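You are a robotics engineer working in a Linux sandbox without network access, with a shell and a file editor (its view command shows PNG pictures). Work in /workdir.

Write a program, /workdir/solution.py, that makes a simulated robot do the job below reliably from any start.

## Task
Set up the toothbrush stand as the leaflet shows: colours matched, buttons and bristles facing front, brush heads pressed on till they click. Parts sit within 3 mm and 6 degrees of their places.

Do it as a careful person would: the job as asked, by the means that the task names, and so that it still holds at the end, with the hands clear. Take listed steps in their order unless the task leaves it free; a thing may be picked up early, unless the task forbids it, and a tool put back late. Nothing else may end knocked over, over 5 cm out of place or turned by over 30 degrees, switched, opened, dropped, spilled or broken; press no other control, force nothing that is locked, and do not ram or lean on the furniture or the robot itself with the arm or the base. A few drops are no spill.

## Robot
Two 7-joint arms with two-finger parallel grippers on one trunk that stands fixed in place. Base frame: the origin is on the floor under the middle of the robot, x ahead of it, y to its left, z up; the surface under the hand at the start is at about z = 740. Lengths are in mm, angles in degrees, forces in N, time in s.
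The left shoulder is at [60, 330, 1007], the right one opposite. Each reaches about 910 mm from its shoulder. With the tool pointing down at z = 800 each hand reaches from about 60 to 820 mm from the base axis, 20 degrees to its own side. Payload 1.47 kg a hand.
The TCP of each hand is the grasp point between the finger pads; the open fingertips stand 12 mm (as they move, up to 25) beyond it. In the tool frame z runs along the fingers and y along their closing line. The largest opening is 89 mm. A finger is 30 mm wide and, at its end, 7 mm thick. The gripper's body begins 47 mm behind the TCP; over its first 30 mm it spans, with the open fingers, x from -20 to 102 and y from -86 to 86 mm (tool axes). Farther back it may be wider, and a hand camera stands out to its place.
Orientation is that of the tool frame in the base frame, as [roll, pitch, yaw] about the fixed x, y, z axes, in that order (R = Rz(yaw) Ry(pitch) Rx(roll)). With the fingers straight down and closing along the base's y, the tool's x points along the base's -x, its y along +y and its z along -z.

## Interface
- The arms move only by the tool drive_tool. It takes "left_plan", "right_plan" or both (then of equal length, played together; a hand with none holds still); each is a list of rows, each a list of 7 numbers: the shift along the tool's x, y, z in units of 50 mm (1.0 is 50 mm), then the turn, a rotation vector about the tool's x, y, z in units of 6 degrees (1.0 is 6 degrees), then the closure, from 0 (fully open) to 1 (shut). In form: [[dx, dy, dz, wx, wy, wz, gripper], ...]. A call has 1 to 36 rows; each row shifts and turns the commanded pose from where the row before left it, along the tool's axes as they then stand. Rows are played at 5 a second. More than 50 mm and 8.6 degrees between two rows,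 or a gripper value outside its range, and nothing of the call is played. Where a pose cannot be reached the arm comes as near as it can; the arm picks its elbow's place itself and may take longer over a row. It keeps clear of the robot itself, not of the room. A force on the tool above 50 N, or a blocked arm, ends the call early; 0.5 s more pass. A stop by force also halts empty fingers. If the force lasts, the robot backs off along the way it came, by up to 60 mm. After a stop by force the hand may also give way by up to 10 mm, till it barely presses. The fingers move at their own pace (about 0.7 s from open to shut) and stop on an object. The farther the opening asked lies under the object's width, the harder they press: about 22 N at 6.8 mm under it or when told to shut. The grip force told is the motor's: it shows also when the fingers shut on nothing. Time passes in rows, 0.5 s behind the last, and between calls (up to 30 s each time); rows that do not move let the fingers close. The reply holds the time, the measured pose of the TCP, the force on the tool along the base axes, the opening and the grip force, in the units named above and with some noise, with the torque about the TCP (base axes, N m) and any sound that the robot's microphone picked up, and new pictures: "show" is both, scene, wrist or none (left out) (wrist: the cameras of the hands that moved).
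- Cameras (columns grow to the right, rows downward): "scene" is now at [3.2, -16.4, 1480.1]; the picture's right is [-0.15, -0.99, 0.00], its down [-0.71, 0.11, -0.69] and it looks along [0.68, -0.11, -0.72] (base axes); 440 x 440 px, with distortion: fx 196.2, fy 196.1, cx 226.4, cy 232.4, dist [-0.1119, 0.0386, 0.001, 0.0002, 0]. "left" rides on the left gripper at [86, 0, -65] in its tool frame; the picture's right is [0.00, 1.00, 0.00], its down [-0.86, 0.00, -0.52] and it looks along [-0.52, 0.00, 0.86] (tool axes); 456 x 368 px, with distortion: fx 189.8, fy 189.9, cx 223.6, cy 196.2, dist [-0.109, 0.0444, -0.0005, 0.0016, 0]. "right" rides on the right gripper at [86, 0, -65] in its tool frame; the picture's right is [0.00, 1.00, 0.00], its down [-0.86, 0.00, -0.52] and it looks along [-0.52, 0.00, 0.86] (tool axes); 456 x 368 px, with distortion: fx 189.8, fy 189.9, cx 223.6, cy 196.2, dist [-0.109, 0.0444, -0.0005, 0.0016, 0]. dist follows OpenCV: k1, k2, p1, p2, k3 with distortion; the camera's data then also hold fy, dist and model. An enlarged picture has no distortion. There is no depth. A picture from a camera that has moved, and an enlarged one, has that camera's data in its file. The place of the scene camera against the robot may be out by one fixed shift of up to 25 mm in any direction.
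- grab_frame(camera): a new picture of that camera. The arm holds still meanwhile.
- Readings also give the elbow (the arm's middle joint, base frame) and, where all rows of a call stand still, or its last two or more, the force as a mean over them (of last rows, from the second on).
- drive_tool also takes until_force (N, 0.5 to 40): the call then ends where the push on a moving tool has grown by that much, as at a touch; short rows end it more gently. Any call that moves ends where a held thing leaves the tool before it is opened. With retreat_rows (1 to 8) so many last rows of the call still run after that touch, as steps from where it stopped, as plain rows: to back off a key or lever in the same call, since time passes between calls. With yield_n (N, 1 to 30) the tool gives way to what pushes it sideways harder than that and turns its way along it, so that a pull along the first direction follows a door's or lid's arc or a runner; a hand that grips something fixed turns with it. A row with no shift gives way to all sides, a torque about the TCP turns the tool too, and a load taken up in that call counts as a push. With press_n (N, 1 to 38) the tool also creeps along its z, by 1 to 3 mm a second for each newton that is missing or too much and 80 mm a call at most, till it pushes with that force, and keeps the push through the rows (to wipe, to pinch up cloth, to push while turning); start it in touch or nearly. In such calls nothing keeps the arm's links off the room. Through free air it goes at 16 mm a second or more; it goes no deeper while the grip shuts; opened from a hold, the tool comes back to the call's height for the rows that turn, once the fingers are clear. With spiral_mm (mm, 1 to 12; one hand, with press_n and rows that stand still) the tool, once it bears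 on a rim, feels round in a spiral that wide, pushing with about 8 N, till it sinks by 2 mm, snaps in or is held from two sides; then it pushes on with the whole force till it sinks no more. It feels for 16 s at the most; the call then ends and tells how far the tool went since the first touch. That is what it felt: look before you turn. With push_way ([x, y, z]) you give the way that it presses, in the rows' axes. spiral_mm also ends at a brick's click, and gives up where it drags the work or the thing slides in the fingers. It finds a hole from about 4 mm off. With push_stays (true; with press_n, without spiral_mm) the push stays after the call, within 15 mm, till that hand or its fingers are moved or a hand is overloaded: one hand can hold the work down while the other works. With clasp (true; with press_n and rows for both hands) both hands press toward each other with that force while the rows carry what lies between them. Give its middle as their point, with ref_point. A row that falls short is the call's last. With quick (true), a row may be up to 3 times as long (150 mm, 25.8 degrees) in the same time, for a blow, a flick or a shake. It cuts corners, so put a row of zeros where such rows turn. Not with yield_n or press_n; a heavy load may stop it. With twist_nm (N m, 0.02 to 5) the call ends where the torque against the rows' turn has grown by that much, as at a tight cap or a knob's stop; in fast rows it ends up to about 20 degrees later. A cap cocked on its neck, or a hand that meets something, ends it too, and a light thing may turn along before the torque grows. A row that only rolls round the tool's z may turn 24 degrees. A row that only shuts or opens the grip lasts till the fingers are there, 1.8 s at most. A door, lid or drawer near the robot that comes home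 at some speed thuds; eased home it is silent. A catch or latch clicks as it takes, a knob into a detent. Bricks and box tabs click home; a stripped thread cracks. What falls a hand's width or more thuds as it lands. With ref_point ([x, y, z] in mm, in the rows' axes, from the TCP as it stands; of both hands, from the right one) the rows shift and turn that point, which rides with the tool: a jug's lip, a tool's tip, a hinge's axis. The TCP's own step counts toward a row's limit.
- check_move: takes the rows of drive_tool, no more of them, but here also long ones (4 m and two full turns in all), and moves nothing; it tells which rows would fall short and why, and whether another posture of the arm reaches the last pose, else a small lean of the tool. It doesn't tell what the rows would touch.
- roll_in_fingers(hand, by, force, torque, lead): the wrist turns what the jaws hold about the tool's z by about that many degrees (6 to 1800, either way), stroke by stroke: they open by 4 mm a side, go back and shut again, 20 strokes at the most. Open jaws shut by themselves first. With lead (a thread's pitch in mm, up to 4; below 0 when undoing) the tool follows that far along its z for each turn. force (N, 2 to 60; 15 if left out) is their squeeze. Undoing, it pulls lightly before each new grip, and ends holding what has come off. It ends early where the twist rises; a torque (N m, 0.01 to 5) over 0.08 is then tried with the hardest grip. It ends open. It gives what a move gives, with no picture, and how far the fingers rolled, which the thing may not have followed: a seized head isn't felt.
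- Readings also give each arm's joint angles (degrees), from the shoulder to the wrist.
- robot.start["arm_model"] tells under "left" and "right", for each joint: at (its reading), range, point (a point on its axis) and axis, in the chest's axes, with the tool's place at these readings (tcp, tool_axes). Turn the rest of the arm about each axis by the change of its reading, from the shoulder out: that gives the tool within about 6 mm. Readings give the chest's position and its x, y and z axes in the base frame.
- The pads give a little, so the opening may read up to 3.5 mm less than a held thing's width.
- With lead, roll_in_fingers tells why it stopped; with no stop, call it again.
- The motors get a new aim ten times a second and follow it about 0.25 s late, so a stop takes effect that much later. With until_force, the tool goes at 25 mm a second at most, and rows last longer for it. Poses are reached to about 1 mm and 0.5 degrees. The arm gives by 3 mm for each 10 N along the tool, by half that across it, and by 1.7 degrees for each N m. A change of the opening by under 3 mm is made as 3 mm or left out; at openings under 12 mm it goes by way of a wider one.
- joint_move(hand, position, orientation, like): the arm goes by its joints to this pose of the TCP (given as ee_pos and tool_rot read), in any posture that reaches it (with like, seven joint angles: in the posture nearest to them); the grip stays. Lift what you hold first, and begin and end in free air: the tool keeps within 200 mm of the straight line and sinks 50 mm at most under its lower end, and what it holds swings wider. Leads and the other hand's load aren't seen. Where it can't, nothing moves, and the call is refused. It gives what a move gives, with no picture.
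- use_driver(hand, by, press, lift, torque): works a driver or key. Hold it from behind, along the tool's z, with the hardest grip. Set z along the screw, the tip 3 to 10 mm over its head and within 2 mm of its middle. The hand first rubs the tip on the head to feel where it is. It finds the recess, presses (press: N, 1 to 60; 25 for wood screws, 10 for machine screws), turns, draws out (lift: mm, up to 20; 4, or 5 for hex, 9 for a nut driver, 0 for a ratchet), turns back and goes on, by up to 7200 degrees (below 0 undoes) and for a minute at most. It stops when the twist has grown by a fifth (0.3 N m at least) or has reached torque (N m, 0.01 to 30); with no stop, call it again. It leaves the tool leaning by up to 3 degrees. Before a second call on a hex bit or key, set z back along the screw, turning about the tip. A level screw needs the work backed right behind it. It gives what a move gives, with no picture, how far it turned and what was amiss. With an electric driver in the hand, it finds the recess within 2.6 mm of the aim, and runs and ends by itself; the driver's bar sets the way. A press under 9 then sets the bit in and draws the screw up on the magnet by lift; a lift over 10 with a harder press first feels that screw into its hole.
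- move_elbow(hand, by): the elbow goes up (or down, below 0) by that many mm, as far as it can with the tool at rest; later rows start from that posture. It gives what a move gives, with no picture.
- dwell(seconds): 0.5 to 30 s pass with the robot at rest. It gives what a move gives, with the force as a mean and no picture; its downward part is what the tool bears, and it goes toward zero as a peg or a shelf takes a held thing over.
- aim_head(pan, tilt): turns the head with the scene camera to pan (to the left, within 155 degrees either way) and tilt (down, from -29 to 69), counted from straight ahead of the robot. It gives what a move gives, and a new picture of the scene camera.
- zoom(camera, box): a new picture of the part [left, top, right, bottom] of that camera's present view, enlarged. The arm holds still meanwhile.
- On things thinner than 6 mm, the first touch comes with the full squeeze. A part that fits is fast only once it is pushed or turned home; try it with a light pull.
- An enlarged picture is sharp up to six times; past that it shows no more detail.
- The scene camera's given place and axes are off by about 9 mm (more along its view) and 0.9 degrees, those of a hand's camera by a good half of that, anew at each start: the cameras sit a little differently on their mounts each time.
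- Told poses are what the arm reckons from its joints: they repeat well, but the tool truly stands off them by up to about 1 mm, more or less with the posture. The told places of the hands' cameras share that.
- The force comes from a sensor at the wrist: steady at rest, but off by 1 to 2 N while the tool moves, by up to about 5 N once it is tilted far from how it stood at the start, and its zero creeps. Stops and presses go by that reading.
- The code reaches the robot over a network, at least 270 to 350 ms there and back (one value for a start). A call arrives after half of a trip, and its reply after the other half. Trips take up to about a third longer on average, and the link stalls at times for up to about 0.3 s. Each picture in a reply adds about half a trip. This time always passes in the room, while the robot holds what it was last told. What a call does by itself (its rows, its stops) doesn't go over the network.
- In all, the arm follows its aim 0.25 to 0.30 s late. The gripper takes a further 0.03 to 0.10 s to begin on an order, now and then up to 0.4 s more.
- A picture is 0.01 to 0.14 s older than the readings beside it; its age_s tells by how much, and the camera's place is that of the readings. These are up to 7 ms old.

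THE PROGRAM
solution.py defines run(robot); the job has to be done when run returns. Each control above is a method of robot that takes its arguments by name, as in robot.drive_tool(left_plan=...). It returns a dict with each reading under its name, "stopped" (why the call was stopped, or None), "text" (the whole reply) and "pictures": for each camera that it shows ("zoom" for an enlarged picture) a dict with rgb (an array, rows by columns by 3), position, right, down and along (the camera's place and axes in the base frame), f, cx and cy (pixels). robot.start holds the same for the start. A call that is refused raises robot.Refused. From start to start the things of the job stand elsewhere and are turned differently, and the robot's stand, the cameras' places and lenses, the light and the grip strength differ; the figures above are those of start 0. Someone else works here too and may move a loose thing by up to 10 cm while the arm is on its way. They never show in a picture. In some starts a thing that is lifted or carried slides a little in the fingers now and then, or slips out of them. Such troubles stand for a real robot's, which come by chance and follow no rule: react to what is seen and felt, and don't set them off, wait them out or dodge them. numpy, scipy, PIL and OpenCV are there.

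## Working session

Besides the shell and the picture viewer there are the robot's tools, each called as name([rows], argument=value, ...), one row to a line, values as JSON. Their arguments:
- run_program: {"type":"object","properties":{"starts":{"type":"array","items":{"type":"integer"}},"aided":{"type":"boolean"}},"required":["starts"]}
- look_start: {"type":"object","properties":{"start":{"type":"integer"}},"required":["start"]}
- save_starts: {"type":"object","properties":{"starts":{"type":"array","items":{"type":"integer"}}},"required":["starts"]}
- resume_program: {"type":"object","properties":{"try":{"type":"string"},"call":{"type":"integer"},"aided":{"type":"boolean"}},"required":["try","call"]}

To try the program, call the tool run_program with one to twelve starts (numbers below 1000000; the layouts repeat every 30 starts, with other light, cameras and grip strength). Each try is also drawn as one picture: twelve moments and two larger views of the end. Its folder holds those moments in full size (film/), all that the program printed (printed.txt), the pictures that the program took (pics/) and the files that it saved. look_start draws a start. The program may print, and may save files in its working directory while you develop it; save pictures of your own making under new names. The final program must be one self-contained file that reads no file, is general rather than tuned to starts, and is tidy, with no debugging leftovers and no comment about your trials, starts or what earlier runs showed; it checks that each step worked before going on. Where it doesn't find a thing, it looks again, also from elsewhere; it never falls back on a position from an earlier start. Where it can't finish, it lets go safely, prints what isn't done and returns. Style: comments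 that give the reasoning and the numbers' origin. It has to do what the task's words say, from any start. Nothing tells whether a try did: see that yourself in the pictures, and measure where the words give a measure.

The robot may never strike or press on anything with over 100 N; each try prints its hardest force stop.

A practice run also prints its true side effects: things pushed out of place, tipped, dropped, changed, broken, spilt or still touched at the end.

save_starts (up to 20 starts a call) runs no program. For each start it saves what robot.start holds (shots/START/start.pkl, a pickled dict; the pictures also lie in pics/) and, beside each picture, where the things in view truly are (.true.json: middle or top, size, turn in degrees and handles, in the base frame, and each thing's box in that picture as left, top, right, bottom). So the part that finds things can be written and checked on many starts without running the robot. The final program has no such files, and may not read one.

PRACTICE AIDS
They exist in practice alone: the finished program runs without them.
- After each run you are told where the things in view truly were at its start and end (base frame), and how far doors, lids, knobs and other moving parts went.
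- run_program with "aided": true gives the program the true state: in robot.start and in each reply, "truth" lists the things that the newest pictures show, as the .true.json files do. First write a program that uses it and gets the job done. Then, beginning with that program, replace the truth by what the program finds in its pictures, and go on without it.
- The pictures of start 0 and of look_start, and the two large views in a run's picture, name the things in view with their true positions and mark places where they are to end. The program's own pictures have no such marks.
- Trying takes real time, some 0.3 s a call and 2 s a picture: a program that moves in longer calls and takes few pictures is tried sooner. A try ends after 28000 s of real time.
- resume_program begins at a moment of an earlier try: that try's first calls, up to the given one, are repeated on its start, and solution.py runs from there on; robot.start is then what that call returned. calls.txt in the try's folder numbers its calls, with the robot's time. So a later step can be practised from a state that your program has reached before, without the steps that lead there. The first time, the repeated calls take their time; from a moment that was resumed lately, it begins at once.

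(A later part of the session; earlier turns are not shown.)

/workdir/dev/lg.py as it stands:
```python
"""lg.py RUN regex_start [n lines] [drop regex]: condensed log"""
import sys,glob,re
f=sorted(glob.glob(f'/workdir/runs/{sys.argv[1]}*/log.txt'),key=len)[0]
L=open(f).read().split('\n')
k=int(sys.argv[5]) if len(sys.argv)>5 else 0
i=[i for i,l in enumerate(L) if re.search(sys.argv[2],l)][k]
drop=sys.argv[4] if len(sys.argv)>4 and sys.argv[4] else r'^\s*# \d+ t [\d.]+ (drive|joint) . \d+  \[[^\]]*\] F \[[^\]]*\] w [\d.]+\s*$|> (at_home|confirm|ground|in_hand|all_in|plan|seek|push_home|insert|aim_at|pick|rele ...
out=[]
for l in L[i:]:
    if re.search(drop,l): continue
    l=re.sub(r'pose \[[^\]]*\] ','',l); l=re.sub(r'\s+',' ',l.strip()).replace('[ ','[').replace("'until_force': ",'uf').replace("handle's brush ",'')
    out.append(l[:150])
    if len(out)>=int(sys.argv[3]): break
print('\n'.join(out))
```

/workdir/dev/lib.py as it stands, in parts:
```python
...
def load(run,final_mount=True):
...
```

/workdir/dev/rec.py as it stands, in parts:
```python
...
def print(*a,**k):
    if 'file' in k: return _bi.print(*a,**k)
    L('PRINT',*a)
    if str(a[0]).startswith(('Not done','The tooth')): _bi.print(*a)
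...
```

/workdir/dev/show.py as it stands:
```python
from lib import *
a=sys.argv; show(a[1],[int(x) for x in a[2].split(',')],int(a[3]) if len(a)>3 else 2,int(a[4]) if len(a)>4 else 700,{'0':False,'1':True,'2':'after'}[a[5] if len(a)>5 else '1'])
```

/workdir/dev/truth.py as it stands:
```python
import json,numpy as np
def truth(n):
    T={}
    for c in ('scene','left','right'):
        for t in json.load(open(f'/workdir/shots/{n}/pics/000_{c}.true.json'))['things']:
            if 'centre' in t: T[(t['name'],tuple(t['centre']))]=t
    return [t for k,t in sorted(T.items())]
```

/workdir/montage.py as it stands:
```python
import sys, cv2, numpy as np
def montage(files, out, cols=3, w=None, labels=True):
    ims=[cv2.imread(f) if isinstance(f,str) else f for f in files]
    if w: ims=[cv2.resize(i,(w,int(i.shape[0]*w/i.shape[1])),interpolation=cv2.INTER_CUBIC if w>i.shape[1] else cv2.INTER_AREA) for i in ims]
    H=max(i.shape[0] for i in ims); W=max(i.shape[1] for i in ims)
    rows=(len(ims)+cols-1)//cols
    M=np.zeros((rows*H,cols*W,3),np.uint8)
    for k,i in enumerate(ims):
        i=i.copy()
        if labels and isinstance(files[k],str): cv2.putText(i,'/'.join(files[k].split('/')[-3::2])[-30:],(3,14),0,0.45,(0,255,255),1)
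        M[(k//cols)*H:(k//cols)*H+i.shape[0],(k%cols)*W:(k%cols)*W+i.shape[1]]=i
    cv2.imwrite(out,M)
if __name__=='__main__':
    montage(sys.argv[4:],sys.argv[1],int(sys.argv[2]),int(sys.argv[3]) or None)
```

```bash
cd /workdir/dev; cat lib.py | head -80; python3 show.py 023_start4 36,37 2 600 1
```

```text
import glob,sys,pickle,time
sys.path.insert(0,'/workdir'); sys.path.insert(0,'/workdir/dev')
for _p in sorted(glob.glob('/workdir/src/*.py')): exec(compile(open(_p).read(),_p,'exec'))
from montage import montage
from truth import truth
np.set_printoptions(suppress=True,precision=2,linewidth=200)
class FakeArm:
    def __init__(s,side): s.side=side; s.load=None; s.mount=np.eye(4); s.bias=np.eye(4); s.centring=np.eye(4); s.offset=np.zeros(3); s.white=np.array([1.08,1,.92])
    read=Arm.read
def old_views(run,arms):
    out=[]
    for s in pickle.load(open(f'/workdir/runs/{run}_start4/shots.pkl','rb')):
        a=arms[s['hand']]; a.read(s['r']); v=View(s['pic'],a); v.tag=s['tag']; out.append(v)
    return out
def draw(view,items,others=(),k=2,text=''):
    im=cv2.resize((np.clip(view.rgb,0,1)**.75*255).astype(np.uint8)[...,::-1].copy(),None,fx=k,fy=k,interpolation=cv2.INTER_CUBIC)
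    for pieces,pose in items:
        o=Outline(pieces,pose,view,others)
        for p in view.pixels(o.points,o.local): cv2.circle(im,tuple(np.round(((p+.5)*k-.5)*16).astype(int)),16,(0,255,255),-1,cv2.LINE_AA,4)
    cv2.putText(im,text,(3,18),0,.6,(255,255,0),2)
    return im
def six(p): return np.r_[p[:3,3],rotation_of(p)]
class FakeRobot:
    Refused=KeyError
    def __init__(s,n=4): s.start=pickle.load(open(f'/workdir/shots/{n}/start.pkl','rb'))
def load(run,final_mount=True):
    d=pickle.load(open(sorted(glob.glob(f'/workdir/runs/{run}*/rec.pkl')+glob.glob(f'/workdir/runs/{run}/rec.pkl'),key=len)[0],'rb'))
    sc=Scene(FakeRobot()) if 'Job' not in globals() else Job(FakeRobot())
    arms={a.side:a for a in sc.arms}; V=[]
    for h in arms: arms[h].mount=d['mounts'][h]
    sc.stand=d['stand']
    for h,a in arms.items():
        if 'white' in d['views'][0]: continue
        a.white=np.ones(3); ws=[]
        for r in [r for r in d['views'][1:18] if r['side']==h][:5]:
            a.tool=r['tool']; a.bias=d['views'][17]['state']['arms'][int(h=='left')][1]; a.opening=r['opening']
            v=View({**r['pic'],'rgb':cv2.imdecode(r['pic']['rgb'],1)},a)
            w=np.median(sample(v.rgb,v.pixels(carry(d['views'][17]['state']['stand'],PLAIN_SPOTS))),0); ws.append(w/w.mean())
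        a.white=np.mean(ws,0) if ws else np.array([1.08,1,.92])
    for r in d['views']:
        a=arms[r['side']]; a.white=r.get('white',a.white)
        if 'white' not in r: r['tool']=placed_at(r['tool'],r['tool'][:3,3]+carry(r['bias'],r['pic']['position'])-carry(r['tool']@inverse(r['state']['arms'][int(r['side']=='left')][7]) if len(r['state']['arms'][0])>7 else r['tool'],CAMERA_PLACE))
        a=arms[r['side']]; a.tool=r['tool']; a.bias=r.get('bias',np.eye(4)); a.opening=r['opening']; a.load=r['state']['arms'][int(r['side']=='left')][2] is not None
        v=View({**r['pic'],'rgb':cv2.imdecode(r['pic']['rgb'],1)},a); v.n=len(V); V.append(v)
    return sc,V,d
def restore(sc,st):
    sc.stand=st['stand']
    for p,s in zip(sc.parts,st['parts']): p.pose,p.sure,p.faced,p.done,p.upset,p.found,p.latched=(*s,1.0,False)[:7]
    for a,s in zip(sc.arms,st['arms']):
        a.mount,a.bias,l,a.held,a.tool,a.aim,a.opening=s[:7]; a.load=None if l is None else sc.parts[l]
def show(run,ns,cols=2,width=700,overlay=True,out='tmp/t.png'):
    sc,V,d=load(run); ims=[]
    for n in ns:
        v=V[n]; st=d['views'][n]['state']
        nxt=d['views'][n+1]['state'] if n+1<len(V) else d['final']
        restore(sc,nxt if overlay=='after' else st)
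        for a in sc.arms: a.mount=d['mounts'][a.side]
        items=[(p.pieces,p.pose) for p in sc.placed()]+[(sc.top,sc.stand)]
        if v.arm.load: items.append((v.arm.load.pieces,v.tool@v.arm.held))
        im=draw(v,items if overlay else [],[([STAND_BODY],sc.stand)],k=2,text=''); f=f'/tmp/v{n}.png'; cv2.imwrite(f,im); ims.append(f)
    import subprocess; subprocess.run(['python3','/workdir/montage.py','/workdir/'+out,str(cols),str(width)]+ims)
```

View /workdir/tmp/t.png

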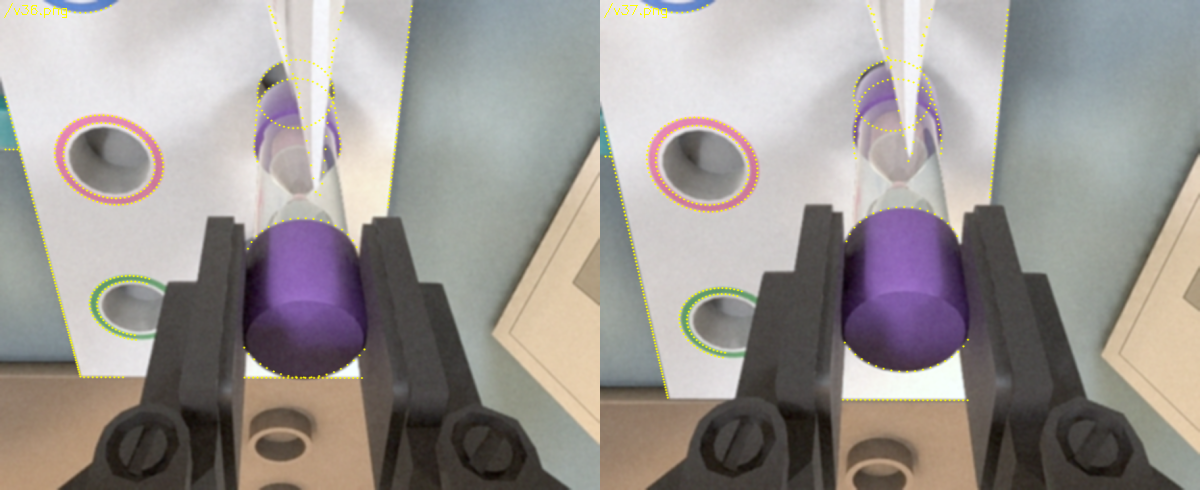

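```bash
cd /workdir/dev; D='^\s*# \d+ t [\d.]+ (drive|joint) . \d+  \[[^\]]*\] F \[[^\]]*\] w [\d.]+\s*$|> (at_home|confirm|ground|in_hand|all_in|plan|seek|push_home|insert|aim_at|pick|release|approach)|< (all_in|approach True|plan|push_home|confirm|at_home)|^\s*fit'; python3 lg.py 023_start7 'DEV DROP blue hood' 42 "$D"; echo; python3 lg.py 023_start30 'DEV DROP green handle.s' 48 "$D"
```

```text
DEV DROP blue hood row 18 of 24
# 491 t 871.5 drive l 25 [470.4 187.6 1034.3] F [-0.3 -0.1 -0.1] w 0.0 heard: thud
PRINT blue hood: the held thing left the tool
> recover
> find blue hood
> survey -4.61 72.22 0
view 103 call 495
view 104 call 498
view 105 call 501
< seek None yaw 16.7 f0.94 mine-true [1.01 -0.06 -0.44] dyaw 0.7 tilt 0
> close_look blue hood
view 106 call 504
view 107 call 507
< seek None yaw 15.7 f0.86 mine-true [0.63 -0.12 1.01] dyaw -0.3 tilt 0
< seek None yaw 15.7 f0.86 mine-true [0.63 -0.12 1.01] dyaw -0.3 tilt 0
< seek None yaw 15.7 f0.86 mine-true [0.63 -0.12 1.01] dyaw -0.3 tilt 0 cpu 1.8
< close_look None cpu 3.2
view 108 call 511
view 109 call 514
< ground None yaw 15.9 f1.00 mine-true [1.1 -0.12 0.4 ] dyaw -0.1 tilt 0
# 517 t 919.5 drive l 8 {uf4} [474.9 235.1 817.9] F [-0.8 0.3 -0.3] w 30.0
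< pick None held [7.16 -0.03 37.12 -114.14 -113.99 24.08]
view 110 call 521
< in_hand True held [7.04 -0.07 36.97 -114.13 -113.96 24.07] mine-true [1.23 -0.63 0.16] dyaw -0.1 tilt 0
< aim_at_seat [472.55 194.05 984.85 111.06 116.48 -23.45]
# 525 t 931.0 drive l 26 {uf3.0} [471.9 194. 1007.1] F [-0.9 0.4 0.3] w 18.9 stopped in row 4
view 111 call 527
< in_hand True held [7.26 -0.13 36.87 -113.36 -113.17 25.2 ] mine-true [1.38 -0.47 0.66] dyaw -0.1 tilt 0
< aim_at_seat [472.54 193.87 984.68 110.35 115.64 -24.57]
# 531 t 937.7 drive l 26 {uf3.0} [471.1 193.4 1007.3] F [-0.6 0.1 0.4] w 18.9 stopped in row 3
# 536 t 944.0 drive l 27 {uf3.0} [471.5 195. 1007.1] F [-0.6 0.5 0.5] w 18.9 stopped in row 5
# 537 t 945.6 drive l 25 {uf3.0} [472. 195.2 1007.1] F [-0.2 0.3 0. ] w 18.9 stopped in row 4
# 542 t 951.7 drive l 27 {uf3.0} [472.6 193.9 1007. ] F [-0.7 0.2 0.4] w 18.9 stopped in row 4
# 543 t 953.3 drive l 25 {uf3.0} [473. 194. 1007.] F [-0.6 0.3 0.6] w 18.9 stopped in row 4
# 548 t 959.4 drive l 27 {uf3.0} [470.7 193.9 1007. ] F [-0.7 0.4 0.1] w 18.9 stopped in row 4
view 112 call 550
< in_hand True held [7.38 -0.23 36.54 -113.14 -112.91 25.45] mine-true [1.51 0.11 0.1 ] dyaw -0.2 tilt 1
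< aim_at_seat [472.71 193.8 984.39 110.19 115.35 -24.82]
# 554 t 966.1 drive l 26 {uf3.0} [471.6 192.4 1007. ] F [-0.9 0.2 0.3] w 18.9 stopped in row 4
# 559 t 972.2 drive l 26 {uf3.0} [471.6 195.9 1006.9] F [-0.8 0.1 -0.2] w 18.9 stopped in row 4
# 564 t 978.3 drive l 26 {uf3.0} [473.9 194.3 1007.1] F [-0.6 0. 0.2] w 18.9 stopped in row 4
# 569 t 984.9 drive l 26 {uf3.0} [470.4 193.8 1007.1] F [-0.8 0.3 0.3] w 18.9 stopped in row 5

DEV DROP green head row 3 of 27
PRINT green head: the held thing left the tool
> recover
> find green head
> survey 20.00 214.77 0
view 81 call 390
view 82 call 393
view 83 call 396
< seek None yaw 11.9 f0.90 mine-true [0.72 1.21 -0.08] dyaw -0.1 tilt 0 cpu 3.1
< survey None cpu 3.7
< find None cpu 3.7
> close_look green head
view 84 call 399
view 85 call 402
< seek None yaw 10.7 f0.92 mine-true [0.65 0.71 -0.17] dyaw -1.3 tilt 0
view 86 call 406
view 87 call 409
< ground None yaw 12.9 f0.99 mine-true [1.13 0.59 -0.1 ] dyaw 0.9 tilt 0
# 412 t 768.9 drive l 11 {uf4} [599.3 179.5 816.5] F [-0.5 -0.2 0.4] w 24.9
< pick None held [-14.66 -0.22 71.56 -178.08 -0.2 -24.84]
view 88 call 416
< in_hand True held [-13.17 0.01 67.87 178.33 0.18 24.44] mine-true [1.97 0.38 3.91] dyaw 0.6 tilt 1
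< aim_at_seat [571.2 -106.06 966.52 178.19 -0.42 24.4 ]
# 420 t 783.9 drive l 24 {uf3.0} [569.4 -107.4 983.7] F [-0.2 0. 0.7] w 11.2 stopped in row 8
# 421 t 785.8 drive l 20 {uf3.0} [570.4 -107.3 983.4] F [-0.3 0.1 0.6] w 11.2 stopped in row 5
view 89 call 423
< in_hand True held [-13.06 0.15 68.86 178.24 0.16 24.43] mine-true [1.96 0.98 3.16] dyaw 0.5 tilt 1
< aim_at_seat [570.03 -106.44 967.45 178.31 -0.44 24.42]
# 427 t 792.8 drive l 25 {uf3.0} [567.9 -107.9 989.9] F [-0.5 0.1 1.3] w 11.2 stopped in row 5
# 432 t 799.9 drive l 24 {uf3.0} [570. -107.1 983.5] F [-0.1 0. 0.9] w 11.2 stopped in row 9
# 433 t 801.8 drive l 19 {uf3.0} [569.2 -107.6 983.5] F [-0.3 0. 0.8] w 11.2 stopped in row 5
# 438 t 808.1 drive l 25 {uf3.0} [568.9 -108.5 990.2] F [-0.7 0.2 0.8] w 11.2 stopped in row 5
# 443 t 814.4 drive l 25 {uf3.0} [568.6 -107.2 990.1] F [-0.6 0.2 1.2] w 11.2 stopped in row 5
view 90 call 445
< in_hand True held [-12.72 0.2 68.19 178.26 0.16 24.26] mine-true [2.19 0.19 4.26] dyaw 0.5 tilt 0
< aim_at_seat [569.82 -106.32 966.72 178.35 -0.45 24.24]
# 449 t 821.6 drive l 25 {uf3.0} [567. -107.7 990.1] F [-0.6 0.2 1.1] w 11.2 stopped in row 5
# 454 t 828.6 drive l 24 {uf3.0} [570.6 -107.2 983.2] F [-0.4 -0.1 0.6] w 11.2 stopped in row 8
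# 455 t 830.5 drive l 19 {uf3.0} [570.2 -107.5 983. ] F [-0.3 -0.1 0.7] w 11.2 stopped in row 5
# 460 t 836.7 drive l 25 {uf3.0} [569.1 -109.4 990.2] F [-0.7 0. 1. ] w 11.2 stopped in row 4
# 465 t 843.7 drive l 24 {uf3.0} [568.8 -105.7 983.5] F [-0.5 0.1 0.8] w 11.2 stopped in row 8
# 466 t 845.6 drive l 20 {uf3.0} [568.6 -106.3 983. ] F [-0.2 0. 0.3] w 11.2 stopped in row 5
< insert RAISED Setback('it does not go in')
PRINT green head: it does not go in
> recover
> put_aside left
> set_down left
view 91 call 470
```

```bash
cd /workdir/dev; python3 show.py 023_start30 88,89 2 600 2; cp ../tmp/t.png ../tmp/t1.png; python3 show.py 023_start7 110,111 2 600 2; cd ..; python3 - <<E
import cv2,numpy as np
a=cv2.imread('tmp/t1.png');b=cv2.imread('tmp/t.png');cv2.imwrite('tmp/t.png',np.vstack([a,b]))
E
```

```text
(no output)
```

View /workdir/tmp/t.png

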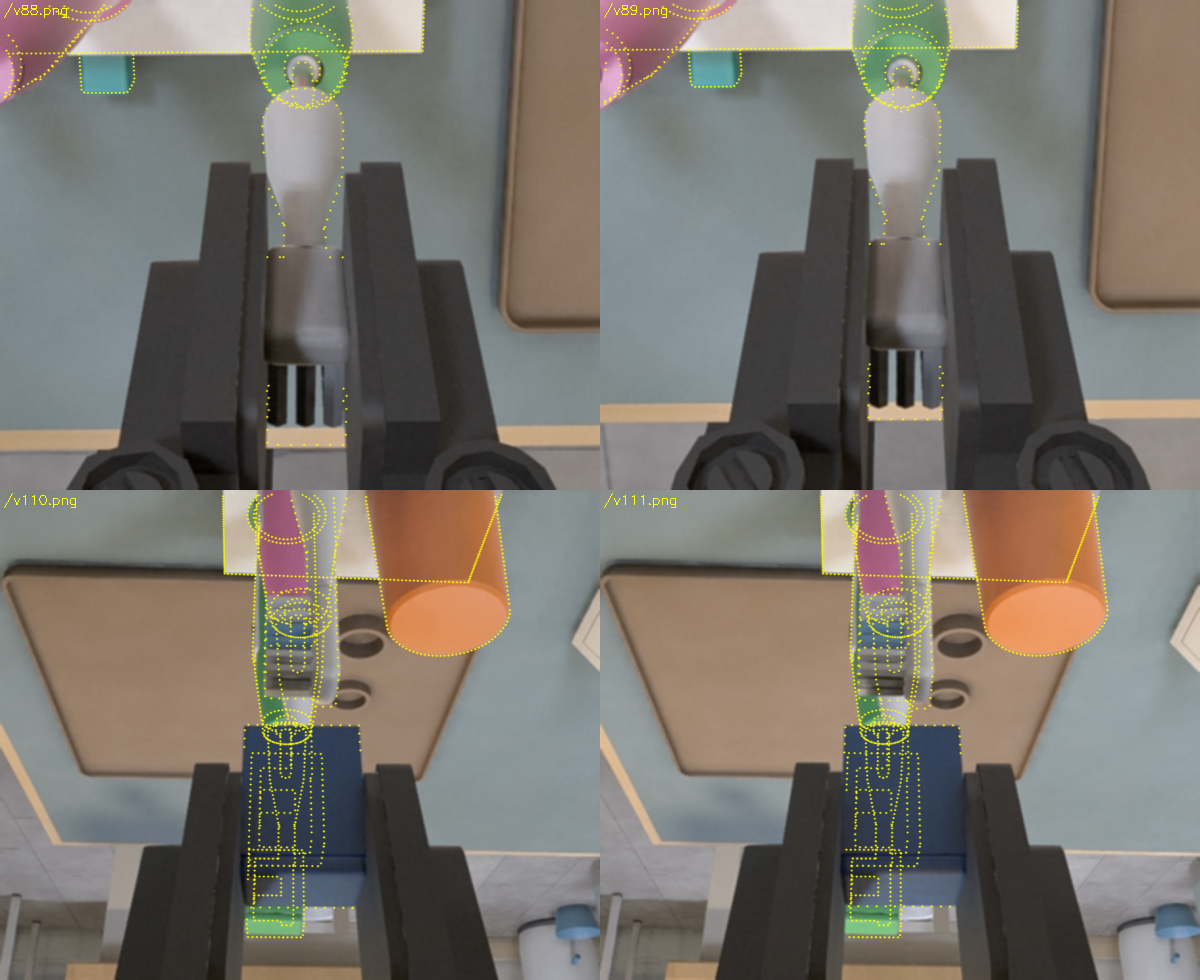

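```bash
cd /workdir/dev; cat > t23.py <<'E'
from lib import *
run=sys.argv[1]; d=pickle.load(open(f'/workdir/runs/{run}/rec.pkl','rb'))
for n in map(int,sys.argv[2].split(',')):
    v=d['views'][n]; print('view',n,'tool',v['tool'][:3,3])
    for t in v['truth']:
        if any(k in t['name'] for k in sys.argv[3].split(',')): print('   ',t['name'],t.get('centre'),t.get('yaw'),t.get('tilt'),t.get('size'))
E
python3 t23.py 023_start7 110,111,112,113 hood,head; grep -n "aim_at_seat \[\|until_force': 3" ../runs/023_start7/log.txt | tail -5
```

```text
view 110 tool [ 471.81  194.99 1018.38]
    bristle hood [471.0, 187.0, 994.0] -87.0 0 [16.0, 19.0, 25.0]
    bristle hood [472.0, 115.0, 961.0] 92.0 0 [16.0, 19.0, 25.0]
    bristle hood [472.0, 43.0, 961.0] -88.0 1 [16.0, 19.0, 25.0]
    click-on brush head [473.0, 187.0, 934.0] -89.0 0 [14.0, 18.0, 72.0]
    click-on brush head [474.0, 115.0, 935.0] -90.0 0 [14.0, 18.0, 72.0]
    click-on brush head [474.0, 43.0, 934.0] -90.0 0 [14.0, 18.0, 72.0]
view 111 tool [ 473.01  194.19 1017.88]
    bristle hood [472.0, 186.0, 993.0] -87.0 0 [16.0, 19.0, 25.0]
    bristle hood [472.0, 115.0, 961.0] 92.0 0 [16.0, 19.0, 25.0]
    bristle hood [472.0, 43.0, 961.0] -88.0 1 [16.0, 19.0, 25.0]
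    click-on brush head [473.0, 187.0, 934.0] -89.0 0 [14.0, 18.0, 72.0]
    click-on brush head [474.0, 115.0, 935.0] -90.0 0 [14.0, 18.0, 72.0]
    click-on brush head [474.0, 43.0, 934.0] -90.0 0 [14.0, 18.0, 72.0]
view 112 tool [ 471.11  194.11 1017.89]
    bristle hood [470.0, 185.0, 994.0] -87.0 1 [16.0, 19.0, 25.0]
    bristle hood [472.0, 115.0, 961.0] 92.0 0 [16.0, 19.0, 25.0]
    bristle hood [472.0, 43.0, 961.0] -88.0 2 [16.0, 19.0, 25.0]
    click-on brush head [474.0, 187.0, 934.0] -89.0 0 [14.0, 18.0, 72.0]
    click-on brush head [474.0, 115.0, 935.0] -90.0 0 [14.0, 18.0, 72.0]
    click-on brush head [474.0, 43.0, 934.0] -90.0 0 [14.0, 18.0, 72.0]
view 113 tool [372.04 122.11 806.06]
    bristle hood [372.0, 113.0, 782.0] -87.0 2 [16.0, 19.0, 25.0]
    bristle hood [472.0, 115.0, 961.0] 92.0 0 [16.0, 19.0, 25.0]
    bristle hood [472.0, 43.0, 961.0] -88.0 2 [16.0, 19.0, 25.0]
    click-on brush head [474.0, 187.0, 934.0] -89.0 0 [14.0, 18.0, 72.0]
    click-on brush head [474.0, 115.0, 935.0] -90.0 0 [14.0, 18.0, 72.0]
    click-on brush head [474.0, 43.0, 934.0] -90.0 0 [14.0, 18.0, 72.0]
1248:      # 559 t 972.2 drive l 26 {'until_force': 3.0} [ 471.6  195.9 1006.9] F [-0.8  0.1 -0.2] w 18.9 stopped in row 4  
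1255:      # 564 t 978.3 drive l 26 {'until_force': 3.0} [ 473.9  194.3 1007.1] F [-0.6  0.   0.2] w 18.9 stopped in row 4  
1262:      # 569 t 984.9 drive l 26 {'until_force': 3.0} [ 470.4  193.8 1007.1] F [-0.8  0.3  0.3] w 18.9 stopped in row 5  
1325:    < aim_at_seat [474.48 187.15 986.54  -4.08 179.95   0.03]  
1330:      # 603 t 1063.2 drive l 27 {'until_force': 3.0} [474.1 186.7 986.5] F [-0.8  0.2  0.3] w 16.4 stopped in row 27  
```

```bash
cd /workdir/dev; D='^\s*# \d+ t [\d.]+ (drive|joint) . \d+  \[[^\]]*\] F \[[^\]]*\] w [\d.]+\s*$|> (at_home|confirm|ground|in_hand|all_in|plan|seek|push_home|insert|aim_at|pick|release|approach)|< (all_in|approach True|push_home|at_home)|^\s*fit|drive . 2. .uf3'; python3 lg.py 023_start11 'DEV DROP green hood' 110 "$D" | grep -v "uf3.0" | cut -c1-130
```

```text
DEV DROP green hood row 20 of 36
# 570 t 1063.2 drive l 27 [398.6 204.2 1033.9] F [-0.2 -0.2 0.1] w 0.0 heard: thud
PRINT green hood: the held thing left the tool
> recover
> find green hood
> survey -26.52 139.01 0
view 122 call 574
view 123 call 577
view 124 call 580
< confirm True yaw 149.9 f0.81 mine-true [0.28 0.91 0.47] dyaw -0.1 tilt 0
< seek None yaw 69.3 f0.80 mine-true [1.28 2.55 1.7 ] dyaw 62.3 tilt 90
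> close_look green hood
view 125 call 583
view 126 call 586
< seek None yaw 160.0 f0.76 mine-true [0.42 1.05 1.64] dyaw 153.0 tilt 90
< seek None yaw 158.5 f0.87 mine-true [0.4 0.96 0.33] dyaw 151.5 tilt 90
< seek None yaw 158.5 f0.87 mine-true [0.4 0.96 0.33] dyaw 151.5 tilt 90
< confirm True yaw 150.5 f0.87 mine-true [0.4 0.95 0.35] dyaw 143.5 tilt 90
> rescue green hood
< plan (left,[0.03 17.54 13.85 68.86 -68.96 69.45],[330.34 74.7 748.28 84.28 -38.87 -38.42])
< plan_shift (left,[0.03 17.54 13.85 68.86 -68.96 69.45],[330.34 74.7 748.28 84.28 -38.87 -38.42],18.62,12)
view 127 call 590
< confirm True yaw 29.2 f0.75 mine-true [-0.08 0.78 1. ] dyaw 22.2 tilt 90
< ground None yaw 2.0 f0.75 mine-true [-0.09 0.79 1.02] dyaw -5.0 tilt 90
# 593 t 1109.2 drive l 7 {uf4} [389.3 239.2 775.1] F [0. 0.1 0.6] w 31.0 stopped in row 7
< pick RAISED Setback('the fingers met something')
< rescue RAISED Setback('the fingers met something')
PRINT green hood: the fingers met something
> recover
> close_look green hood
view 128 call 597
view 129 call 600
< seek None yaw -19.1 f0.90 mine-true [0.37 1.31 1.65] dyaw -0.1 tilt 90
< confirm True yaw -19.2 f0.90 mine-true [0.38 1.33 1.65] dyaw -0.2 tilt 90
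< plan (left,[0. 0. 38.49 127.28 127.28 -0. ],[421.11 -4.88 948.75 0.01 -0.22 -178.77])
view 130 call 604
view 131 call 607
< confirm True yaw -19.2 f0.82 mine-true [0.71 0.89 0.89] dyaw -0.2 tilt 90
< ground None yaw -16.5 f0.82 mine-true [1.9 3.67 4.39] dyaw 2.5 tilt 90
# 610 t 1143.0 drive l 6 {uf4} [392. 243.1 781.8] F [-0.1 0. 0.2] w 31.0
< pick None held [0.03 0.04 38.45 127.46 127.1 -0.24]
view 132 call 614
< in_hand True held [-0.37 0.24 39.78 127.28 126.98 -0.19] mine-true [0.81 -1.59 2.02] dyaw -79.6 tilt 90
< aim_at_seat [422.06 -4.15 988.55 -128.48 126.03 -0.51]
view 133 call 621
< in_hand True held [-1.77 0.28 40.48 125.78 125.55 2.85] mine-true [0.23 -1.39 1.4 ] dyaw -80.1 tilt 90
< aim_at_seat [422.2 -3.61 989.29 127.14 -124.63 3.72]
view 134 call 646
< in_hand True held [-1.84 0.29 40.44 125.35 125.16 3.62] mine-true [0.54 -1.56 2.2 ] dyaw -141.8 tilt 93
< aim_at_seat [422.18 -3.31 989.26 126.79 -124.22 4.56]
< insert RAISED Setback('it does not go in')
PRINT green hood: it does not go in
> recover
> put_aside left
> set_down left
view 135 call 673
< in_hand True held [-1.91 0.32 40.43 125.27 125.13 3.6 ] mine-true [-0.05 -1.06 2.17] dyaw -151.9 tilt 93
# 674 t 1255.0 drive l 4 {uf4} [320.4 65.6 788.1] F [-0.1 0.4 0.4] w 18.7
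# 675 t 1258.2 drive l 26 {uf2.5} [320.7 65.7 778.8] F [-0.1 0.5 0.8] w 18.7 stopped in row 12
view 136 call 678
< confirm True yaw -178.7 f0.98 mine-true [0.1 -1.87 2.56] dyaw 0.3 tilt 90
< set_down None cpu 13.0
< put_aside None cpu 13.2
< recover None cpu 13.2
> look_at_stand left
view 137 call 682
< look_at_stand v137 [426.52 66.93 781. 0. -0. -0.09]
> straighten left
< plan (left,[0. -0. 38.49 -180. 0. 0. ],[422.7 -3.77 948.78 -0.04 -0.24 -178.78])
view 138 call 688
view 139 call 691
< confirm False yaw -178.7 f0.00 mine-true [0.1 -1.87 2.56] dyaw 0.3 tilt 90
< approach RAISED Setback('it is no longer where it was')
PRINT green hood: it is no longer where it was
> recover
> find green hood
> survey -90.00 -1.96 0
view 140 call 695
view 141 call 698
view 142 call 701
< seek None yaw 90.8 f0.84 mine-true [-0.06 -0.56 1.04] dyaw -90.2 tilt 90
> close_look green hood
view 143 call 704
view 144 call 707
< seek None yaw 1.6 f0.66 mine-true [0.1 -2.96 5.05] dyaw -179.4 tilt 90
< seek None yaw 25.8 f1.00 mine-true [0.1 1.26 0.61] dyaw -155.2 tilt 90
< confirm True yaw 35.5 f1.00 mine-true [0.12 1.24 0.62] dyaw -145.5 tilt 90
> rescue green hood
< plan (right,[0.2 19.33 29.69 106.63 105.53 -35.68],[321.52 67.09 740. 0. -0. 61.58])
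< plan_shift (right,[0.2 19.33 29.69 106.63 105.53 -35.68],[321.52 67.09 740. 0. -0. 61.58],18.77,12)
view 145 call 712
< confirm True yaw -149.5 f1.00 mine-true [0.12 1.59 0.71] dyaw 29.5 tilt 90
```

```bash
cd /workdir/dev; D='^\s*# \d+ t [\d.]+ (drive|joint) . \d+  \[[^\]]*\] F \[[^\]]*\] w [\d.]+\s*$|> (at_home|confirm|ground|in_hand|all_in|plan|seek|push_home|insert|aim_at|pick|release|approach)|< (all_in|approach True|push_home|at_home|plan )|^\s*fit|drive . 2. .uf3'; python3 lg.py 023_start6 'DEV DROP blue name' 100 "$D" | grep -v "uf3.0" | cut -c1-150; echo; python3 lg.py 023_start6 'install green hood' 45 "$D" | cut -c1-150
```

```text
DEV DROP blue name ring row 11 of 21
# 363 t 644.3 drive l 18 [476.7 197.6 967.4] F [0.1 -0.1 -0.3] w 0.0 heard: thud
PRINT blue name ring: the held thing left the tool
> recover
> find blue name ring
> survey -49.38 133.15 0
view 81 call 367
view 82 call 370
view 83 call 373
< confirm True yaw -3.7 f0.90 mine-true [-1.17 -0.91 0.09] dyaw -3.7 tilt 0
< confirm True yaw 139.1 f0.89 mine-true [-1.55 -1.14 0.07] dyaw -179.9 tilt 0
< seek None yaw 0.0 f0.75 mine-true [-1.54 -1.09 -0.6 ] dyaw 70.0 tilt 28
> close_look blue name ring
view 84 call 376
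view 85 call 379
< seek None yaw -0.0 f0.70 mine-true [-3.06 -1.07 -1.49] dyaw 70.0 tilt 28
< seek None yaw -24.6 f0.97 mine-true [-1.49 -0.98 0.04] dyaw 45.4 tilt 28
< confirm True yaw -24.1 f0.96 mine-true [-1.51 -0.97 -0.08] dyaw 45.9 tilt 28
> rescue blue name ring
< plan_shift (left,[-11.1 -4.59 29.68 -161.13 -32.03 -53.91],[419.33 14.27 740.02 -0. -0. -56.37],18.54,12)
view 86 call 383
< confirm True yaw -24.1 f1.00 mine-true [-0.97 -1.11 0.2 ] dyaw 45.9 tilt 28
< ground None yaw -24.0 f1.00 mine-true [-1.28 -1.08 -0.31] dyaw 46.0 tilt 28
# 386 t 686.4 drive l 5 {uf4} [375.6 294.8 780.7] F [-0.4 0. -0.5] w 30.8
< pick RAISED Setback('the fingers closed on something else')
< rescue RAISED Setback('the fingers closed on something else')
PRINT blue name ring: the fingers closed on something else
> recover
> close_look blue name ring
view 87 call 391
view 88 call 394
< seek None yaw -0.0 f0.70 mine-true [-3.33 -0.88 -0.33] dyaw 67.0 tilt 23
< seek None yaw -28.5 f0.97 mine-true [-2.21 -0.88 0.51] dyaw 38.5 tilt 23
< confirm True yaw -28.2 f0.97 mine-true [-2.22 -0.89 0.5 ] dyaw 38.8 tilt 23
> rescue blue name ring
< plan_shift (left,[-14.36 -2.1 28.97 -163. -11.83 -67.52],[419.33 14.27 740.02 -0. -0. -58.9 ],18.73,12)
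view 89 call 398
< confirm True yaw -28.2 f1.00 mine-true [-1.36 -1.05 0.9 ] dyaw 38.8 tilt 23
< ground None yaw -28.2 f1.00 mine-true [-1.63 -0.94 0.02] dyaw 38.8 tilt 23
# 401 t 713.5 drive l 5 {uf4} [374. 297.9 779.6] F [-0.1 0.1 -0.4] w 30.8
< pick RAISED Setback('the fingers closed on something else')
< rescue RAISED Setback('the fingers closed on something else')
PRINT blue name ring: the fingers closed on something else
> recover
> close_look blue name ring
view 90 call 406
view 91 call 409
< seek None yaw 0.0 f0.91 mine-true [-1.86 -0.79 -0.25] dyaw 72.0 tilt 0
< confirm True yaw 0.0 f0.91 mine-true [-1.87 -0.78 -0.33] dyaw 72.0 tilt 0
view 92 call 413
view 93 call 416
< confirm True yaw 0.0 f0.91 mine-true [-1.81 -0.92 -0.12] dyaw 72.0 tilt 0
< ground None yaw 0.0 f0.91 mine-true [-1.81 -0.64 -0.48] dyaw 72.0 tilt 0
# 419 t 743.2 drive l 5 {uf4} [378. 297.5 769.5] F [0.5 0. 0. ] w 32.8
< pick None held [-0.3 -0. 25.64 127.02 -127.24 -0.33]
# 422 t 755.4 drive l 23 [525.2 136.2 955.2] F [0.4 0. -0.2] w 0.0 heard: thud, thud
PRINT blue name ring: the held thing left the tool
> recover
> find blue name ring
> survey -0.30 71.93 0
view 94 call 426
view 95 call 429
view 96 call 432
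< confirm False yaw -3.7 f0.00 mine-true [33.83 -0.91 0.09] dyaw -3.7 tilt 0
< confirm False yaw 139.1 f0.00 mine-true [5.45 -22.14 0.07] dyaw -159.9 tilt 0
< seek None yaw -4.3 f0.86 mine-true [-0.74 -0.9 -0.27] dyaw -4.3 tilt 0 cpu 2.2
< seek None yaw 117.4 f0.79 mine-true [-1.51 -1.21 -1.1 ] dyaw 178.4 tilt 0
< seek None yaw -0.0 f0.96 mine-true [-0.96 -0.78 -1.68] dyaw -136.0 tilt 0
< survey None cpu 3.8
< find None cpu 3.8
> close_look blue name ring
view 97 call 435
view 98 call 438
< seek None yaw 0.0 f0.96 mine-true [-0.91 -0.22 -0.41] dyaw -136.0 tilt 0
< confirm True yaw 0.0 f0.96 mine-true [-0.9 -0.22 -0.44] dyaw -136.0 tilt 0
view 99 call 442
< approach RAISED Setback('the arm fell short')
PRINT blue name ring: the arm fell short
> recover
> look_at_stand left
view 100 call 449
< look_at_stand v100 [524.69 64.73 781. -0.01 -0. 0.01]
view 101 call 453
< approach RAISED Setback('the arm fell short')
PRINT blue name ring: the arm fell short
> recover
> look_at_stand left
view 102 call 460
< look_at_stand v102 [524.52 64.78 781. -0.01 -0. 0.02]
view 103 call 464
< approach RAISED Setback('the arm fell short')
PRINT blue name ring: the arm fell short
> recover
> look_at_stand left
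view 104 call 471
< look_at_stand v104 [524.93 64.7 781. -0.01 -0. 0.01]
view 105 call 475
< approach RAISED Setback('the arm fell short')
PRINT blue name ring: the arm fell short
> recover

> install green hood
> close_look green hood
view 139 call 617
view 140 call 620
< seek None yaw 131.0 f0.91 mine-true [-1.7 -0.8 0.68] dyaw -1.0 tilt 180
< confirm True yaw -49.1 f0.91 mine-true [-1.7 -0.79 0.66] dyaw 178.9 tilt 180
> rescue green hood
< plan_shift (left,[20.39 0.01 -2.92 -80.3 -0.06 161.08],[407.76 62.43 749.3 -121.58 -11.56 -121.57],16.12,12)
view 141 call 625
< confirm True yaw -47.8 f0.94 mine-true [-1.43 -1.08 1.11] dyaw -179.8 tilt 180
< ground None yaw -47.9 f0.94 mine-true [-1.4 -1.15 0.46] dyaw -179.9 tilt 180
# 628 t 1112.8 drive l 10 {uf4} [415.5 534.9 767.8] F [0.3 0. -1.7] w 28.0
< pick None held [9.9 0.02 18.23 -80.39 -0.21 160.94]
> set_down left
view 142 call 632
< in_hand True held [9.57 0.06 17.76 -80.45 -0.2 160.93] mine-true [-1.61 -0.28 0.42] dyaw 179.8 tilt 91
# 633 t 1124.9 drive l 4 {uf4} [406.8 61.6 776.3] F [0.1 0.1 -0.4] w 16.5
# 634 t 1127.7 drive l 11 {uf2.5} [406.4 61.8 769.4] F [0.4 0.3 -0.1] w 16.5 stopped in row 10
view 143 call 637
< confirm True yaw -169.2 f1.00 mine-true [-2.78 -0.41 0.95] dyaw 179.8 tilt 90
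> rescue green hood
< plan_shift (left,[16.28 0.05 13.87 126.67 0.2 -127.7 ],[407.76 62.45 749.52 -122.21 -11.7 -121.26],16.16,12)
view 144 call 641
< confirm True yaw -169.2 f0.97 mine-true [-2.22 -0.5 -0.04] dyaw 179.8 tilt 90
< ground None yaw -169.3 f0.97 mine-true [-2.22 -0.51 -0.05] dyaw 179.7 tilt 90
# 644 t 1139.6 drive l 9 {uf4} [422.8 65.2 764.9] F [0.6 0. -0.6] w 28.3 stopped in row 9
< pick None held [13.79 0.06 16.37 126.86 0.25 -127.57]
> set_down left
view 145 call 648
< in_hand True held [13.85 0.06 16.58 126.87 0.25 -127.56] mine-true [-0.71 -0.02 -0.9 ] dyaw -179.3 tilt 91
# 649 t 1145.8 drive l 4 {uf4} [424. 65.8 773.9] F [0.5 -0.1 -0.5] w 16.5
# 650 t 1148.8 drive l 12 {uf2.5} [423.4 65. 765.4] F [0.5 0.1 -0.6] w 16.5 stopped in row 11
view 146 call 653
< confirm True yaw -169.4 f1.00 mine-true [-1.43 -0.91 -0.3 ] dyaw 179.6 tilt 90
> rescue green hood
< plan_shift (right,[16.34 -0.02 13.93 -126.96 0.07 127.54],[407.75 62.49 749.42 -121.99 -11.24 -121.42],16.12,12)
view 147 call 658
< confirm True yaw -169.4 f1.00 mine-true [-1.41 -1.04 0.21] dyaw 179.6 tilt 90
< ground None yaw -169.3 f1.00 mine-true [-1.42 -1.02 0.24] dyaw 179.7 tilt 90
# 661 t 1168.5 drive r 8 {uf4} [424.6 64. 765.9] F [-0.8 -0.2 -0.8] w 28.0
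< pick None held [14.16 -0.05 16.01 -126.68 0.27 127.81]
> set_down right
view 148 call 665
< in_hand True held [14.06 -0.05 16.41 -126.65 0.26 127.83] mine-true [-2.27 -0.25 -0.97] dyaw 179.8 tilt 91
# 666 t 1174.8 drive r 4 {uf4} [424.6 65.9 774.8] F [-0.9 -0.4 -0.8] w 16.5
```

```bash
cd /workdir/dev; awk '/# 413 |# 414 /{f=1} f{print} /# 453 |# 454 /{exit}' ../runs/023_start6/log.txt | grep -v "fit \|> confirm\|> seek\|at_home" | sed 's/  */ /g' | cut -c1-190 | head -70; python3 t23.py 023_start6 93,94 head,ring
```

```text
view 93 tool [376.95 297.07 791.3 ]
    name ring [378.0, 298.0, 747.0] -162.0 0 [17.0, 17.0, 5.0]
    name ring [527.0, 65.0, 896.0] -135.0 0 [17.0, 17.0, 5.0]
    name ring [526.0, -7.0, 896.0] -128.0 0 [17.0, 17.0, 5.0]
    click-on brush head [543.0, 435.0, 780.0] -90.0 0 [14.0, 18.0, 72.0]
    click-on brush head [543.0, 355.0, 780.0] -90.0 0 [14.0, 18.0, 72.0]
    click-on brush head [543.0, 275.0, 780.0] -90.0 0 [14.0, 18.0, 72.0]
view 94 tool [ 508.92  131.01 1013.35]
    name ring [466.0, 123.0, 743.0] 46.0 0 [17.0, 17.0, 5.0]
    name ring [527.0, 65.0, 896.0] -135.0 0 [17.0, 17.0, 5.0]
    name ring [526.0, -7.0, 896.0] -128.0 0 [17.0, 17.0, 5.0]
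    click-on brush head [507.0, 435.0, 780.0] -90.0 0 [14.0, 18.0, 72.0]
    click-on brush head [507.0, 355.0, 780.0] -88.0 0 [14.0, 18.0, 72.0]
    click-on brush head [508.0, 275.0, 780.0] -90.0 0 [14.0, 18.0, 72.0]
```

```bash
cd /workdir/dev; awk '/view 93 call/{f=1} f{print} /view 101 call/{exit}' ../runs/023_start6/log.txt | grep -v "fit \|> confirm\|> seek\|at_home" | sed 's/  */ /g' | cut -c1-190 | head -70; python3 t23.py 023_start6 80,83,86,89,93,94 head,hood
```

```text
 view 93 call 416
 < confirm True pose [376.19 297.08 744.38 0. 0. 0. ] yaw 0.0 f0.91 mine-true [-1.81 -0.92 -0.12] dyaw 72.0 tilt 0 
 > ground blue name ring
 < ground None pose [376.19 297.36 744.02 0. -0. 0. ] yaw 0.0 f0.91 mine-true [-1.81 -0.64 -0.48] dyaw 72.0 tilt 0 
 < approach True 
 > pick left blue name ring
 # 418 t 741.3 drive l 1 [377.8 297.7 786.4] F [ 0.3 -0.5 -0.8] w 32.8 
 # 419 t 743.2 drive l 5 {'until_force': 4} [378. 297.5 769.5] F [0.5 0. 0. ] w 32.8 
 # 420 t 749.2 drive l 2 [376.8 297.4 769.5] F [-2.2 -0.1 0.2] w 21.3 
 < pick None held [ -0.3 -0. 25.64 127.02 -127.24 -0.33] 
 # 422 t 755.4 drive l 23 [525.2 136.2 955.2] F [ 0.4 0. -0.2] w 0.0 heard: thud, thud
 PRINT blue name ring: the held thing left the tool
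 > recover
 # 423 t 756.9 drive l 2 [525. 136.5 954.7] F [ 0.3 0.1 -0.6] w 16.0 
 > find blue name ring
 > survey -0.30 71.93 0
 # 425 t 760.0 drive l 9 [ 510.9 131.6 1013.5] F [ 0.3 0.7 -0.3] w 16.0 
 view 94 call 426
 # 428 t 764.5 drive l 14 [ 531.3 121.5 1013.3] F [ 0.4 0. -0.5] w 16.0 
 view 95 call 429
 # 431 t 769.1 drive l 14 [ 540.6 142.1 1013.4] F [ 0.1 -0.2 -0.3] w 16.0 
 view 96 call 432
 < confirm False pose [543.62 273.99 744.19 0.02 0.01 -3.69] yaw -3.7 f0.00 mine-true [33.83 -0.91 0.09] dyaw -3.7 tilt 0 
 < confirm False pose [489.45 272.86 743.67 0. -0.01 139.08] yaw 139.1 f0.00 mine-true [ 5.45 -22.14 0.07] dyaw -159.9 tilt 0 
 < seek None pose [509.06 273.97 743.83 0. -0. -4.33] yaw -4.3 f0.86 mine-true [-0.74 -0.9 -0.27] dyaw -4.3 tilt 0 cpu 2.2
 < seek None pose [482.49 293.8 742.5 -0. -0. 117.44] yaw 117.4 f0.79 mine-true [-1.51 -1.21 -1.1 ] dyaw 178.4 tilt 0 
 < seek None pose [465.04 122.22 738.82 0. -0. -0. ] yaw -0.0 f0.96 mine-true [-0.96 -0.78 -1.68] dyaw -136.0 tilt 0 
 < survey None cpu 3.8
 < find None cpu 3.8
 > close_look blue name ring
 # 434 t 781.1 drive l 33 [460.4 122.6 829.5] F [ 0.1 0.3 -0.2] w 16.0 
 view 97 call 435
 # 437 t 789.0 drive l 30 [446.1 122.4 878.5] F [ 0.3 0.4 -0.6] w 16.0 
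 view 98 call 438
 < seek None pose [465.09 122.78 740.09 0. -0. 0. ] yaw 0.0 f0.96 mine-true [-0.91 -0.22 -0.41] dyaw -136.0 tilt 0 
 < confirm True pose [465.1 122.78 740.06 0. -0. 0. ] yaw 0.0 f0.96 mine-true [-0.9 -0.22 -0.44] dyaw -136.0 tilt 0 
 > plan blue name ring
 < plan (left,[ 0. 0. 25.68 0. 180. 0. ],[524.34 136.22 893.23 0. -0.01 11.82]) 
 > approach left blue name ring
 # 441 t 797.3 drive l 25 [466.5 123. 894.6] F [ 0.7 0. -0.3] w 32.8 
 > all_in_place left
 view 99 call 442
 < all_in_place True 
 # 444 t 799.9 drive l 4 [475.5 119.1 808. ] F [-3.6 2. 32. ] w 32.8 
 < approach RAISED Setback('the arm fell short')
 PRINT blue name ring: the arm fell short
 > recover
 # 445 t 802.8 drive l 10 [477.2 123.3 923.3] F [ 0.3 -0.2 -0.7] w 32.8 
 # 446 t 804.1 drive l 2 [474.9 119. 943.8] F [ 0.1 0.4 -1.2] w 32.8 
 > look_at_stand left
 # 448 t 807.3 drive l 10 [454.5 44.7 884.3] F [ 0.2 0.4 -0.5] w 32.8 
 view 100 call 449
 < look_at_stand v100 [524.69 64.73 781. -0.01 -0. 0.01] 
 > plan blue name ring
 < plan (left,[ 0. 0. 25.68 0. 180. 0. ],[524.61 136.75 893.23 0. -0.01 11.87]) 
 > approach left blue name ring
 # 452 t 812.0 drive l 10 [466.6 123.5 945.2] F [ 0.1 0.4 -0.6] w 32.8 
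 > all_in_place left
 view 101 call 453
view 80 tool [413.58 273.76 797.45]
    bristle hood [540.0, 399.0, 756.0] 104.0 0 [16.0, 19.0, 25.0]
    bristle hood [491.0, 274.0, 756.0] -132.0 0 [16.0, 19.0, 25.0]
    bristle hood [477.0, 435.0, 756.0] -90.0 0 [16.0, 19.0, 25.0]
    click-on brush head [543.0, 435.0, 780.0] -90.0 0 [14.0, 18.0, 72.0]
    click-on brush head [543.0, 355.0, 780.0] -90.0 0 [14.0, 18.0, 72.0]
    click-on brush head [543.0, 275.0, 780.0] -90.0 0 [14.0, 18.0, 72.0]
view 83 tool [ 490.24  203.17 1013.75]
    bristle hood [540.0, 399.0, 756.0] 104.0 0 [16.0, 19.0, 25.0]
    bristle hood [491.0, 274.0, 756.0] -131.0 0 [16.0, 19.0, 25.0]
    bristle hood [477.0, 435.0, 756.0] -90.0 0 [16.0, 19.0, 25.0]
    click-on brush head [543.0, 435.0, 780.0] -90.0 0 [14.0, 18.0, 72.0]
    click-on brush head [543.0, 355.0, 780.0] -90.0 0 [14.0, 18.0, 72.0]
    click-on brush head [543.0, 275.0, 780.0] -90.0 0 [14.0, 18.0, 72.0]
view 86 tool [375.21 294.51 802.38]
    bristle hood [540.0, 399.0, 756.0] 104.0 0 [16.0, 19.0, 25.0]
    bristle hood [491.0, 274.0, 756.0] -131.0 0 [16.0, 19.0, 25.0]
    bristle hood [477.0, 435.0, 756.0] -90.0 0 [16.0, 19.0, 25.0]
    click-on brush head [543.0, 435.0, 780.0] -90.0 0 [14.0, 18.0, 72.0]
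    click-on brush head [543.0, 355.0, 780.0] -90.0 0 [14.0, 18.0, 72.0]
    click-on brush head [543.0, 275.0, 780.0] -90.0 0 [14.0, 18.0, 72.0]
view 89 tool [373.05 296.8  802.41]
    bristle hood [540.0, 399.0, 756.0] 104.0 0 [16.0, 19.0, 25.0]
    bristle hood [491.0, 274.0, 756.0] -131.0 0 [16.0, 19.0, 25.0]
    bristle hood [477.0, 435.0, 756.0] -90.0 0 [16.0, 19.0, 25.0]
    click-on brush head [543.0, 435.0, 780.0] -90.0 0 [14.0, 18.0, 72.0]
    click-on brush head [543.0, 355.0, 780.0] -90.0 0 [14.0, 18.0, 72.0]
    click-on brush head [543.0, 275.0, 780.0] -90.0 0 [14.0, 18.0, 72.0]
view 93 tool [376.95 297.07 791.3 ]
    bristle hood [540.0, 399.0, 756.0] 104.0 0 [16.0, 19.0, 25.0]
    bristle hood [491.0, 274.0, 756.0] -132.0 0 [16.0, 19.0, 25.0]
    bristle hood [477.0, 435.0, 756.0] -90.0 0 [16.0, 19.0, 25.0]
    click-on brush head [543.0, 435.0, 780.0] -90.0 0 [14.0, 18.0, 72.0]
    click-on brush head [543.0, 355.0, 780.0] -90.0 0 [14.0, 18.0, 72.0]
    click-on brush head [543.0, 275.0, 780.0] -90.0 0 [14.0, 18.0, 72.0]
view 94 tool [ 508.92  131.01 1013.35]
    bristle hood [528.0, 404.0, 753.0] 104.0 90 [16.0, 19.0, 25.0]
    bristle hood [484.0, 295.0, 756.0] -151.0 0 [16.0, 19.0, 25.0]
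    bristle hood [429.0, 520.0, 752.0] 42.0 180 [16.0, 19.0, 25.0]
    click-on brush head [507.0, 435.0, 780.0] -90.0 0 [14.0, 18.0, 72.0]
    click-on brush head [507.0, 355.0, 780.0] -88.0 0 [14.0, 18.0, 72.0]
    click-on brush head [508.0, 275.0, 780.0] -90.0 0 [14.0, 18.0, 72.0]
```

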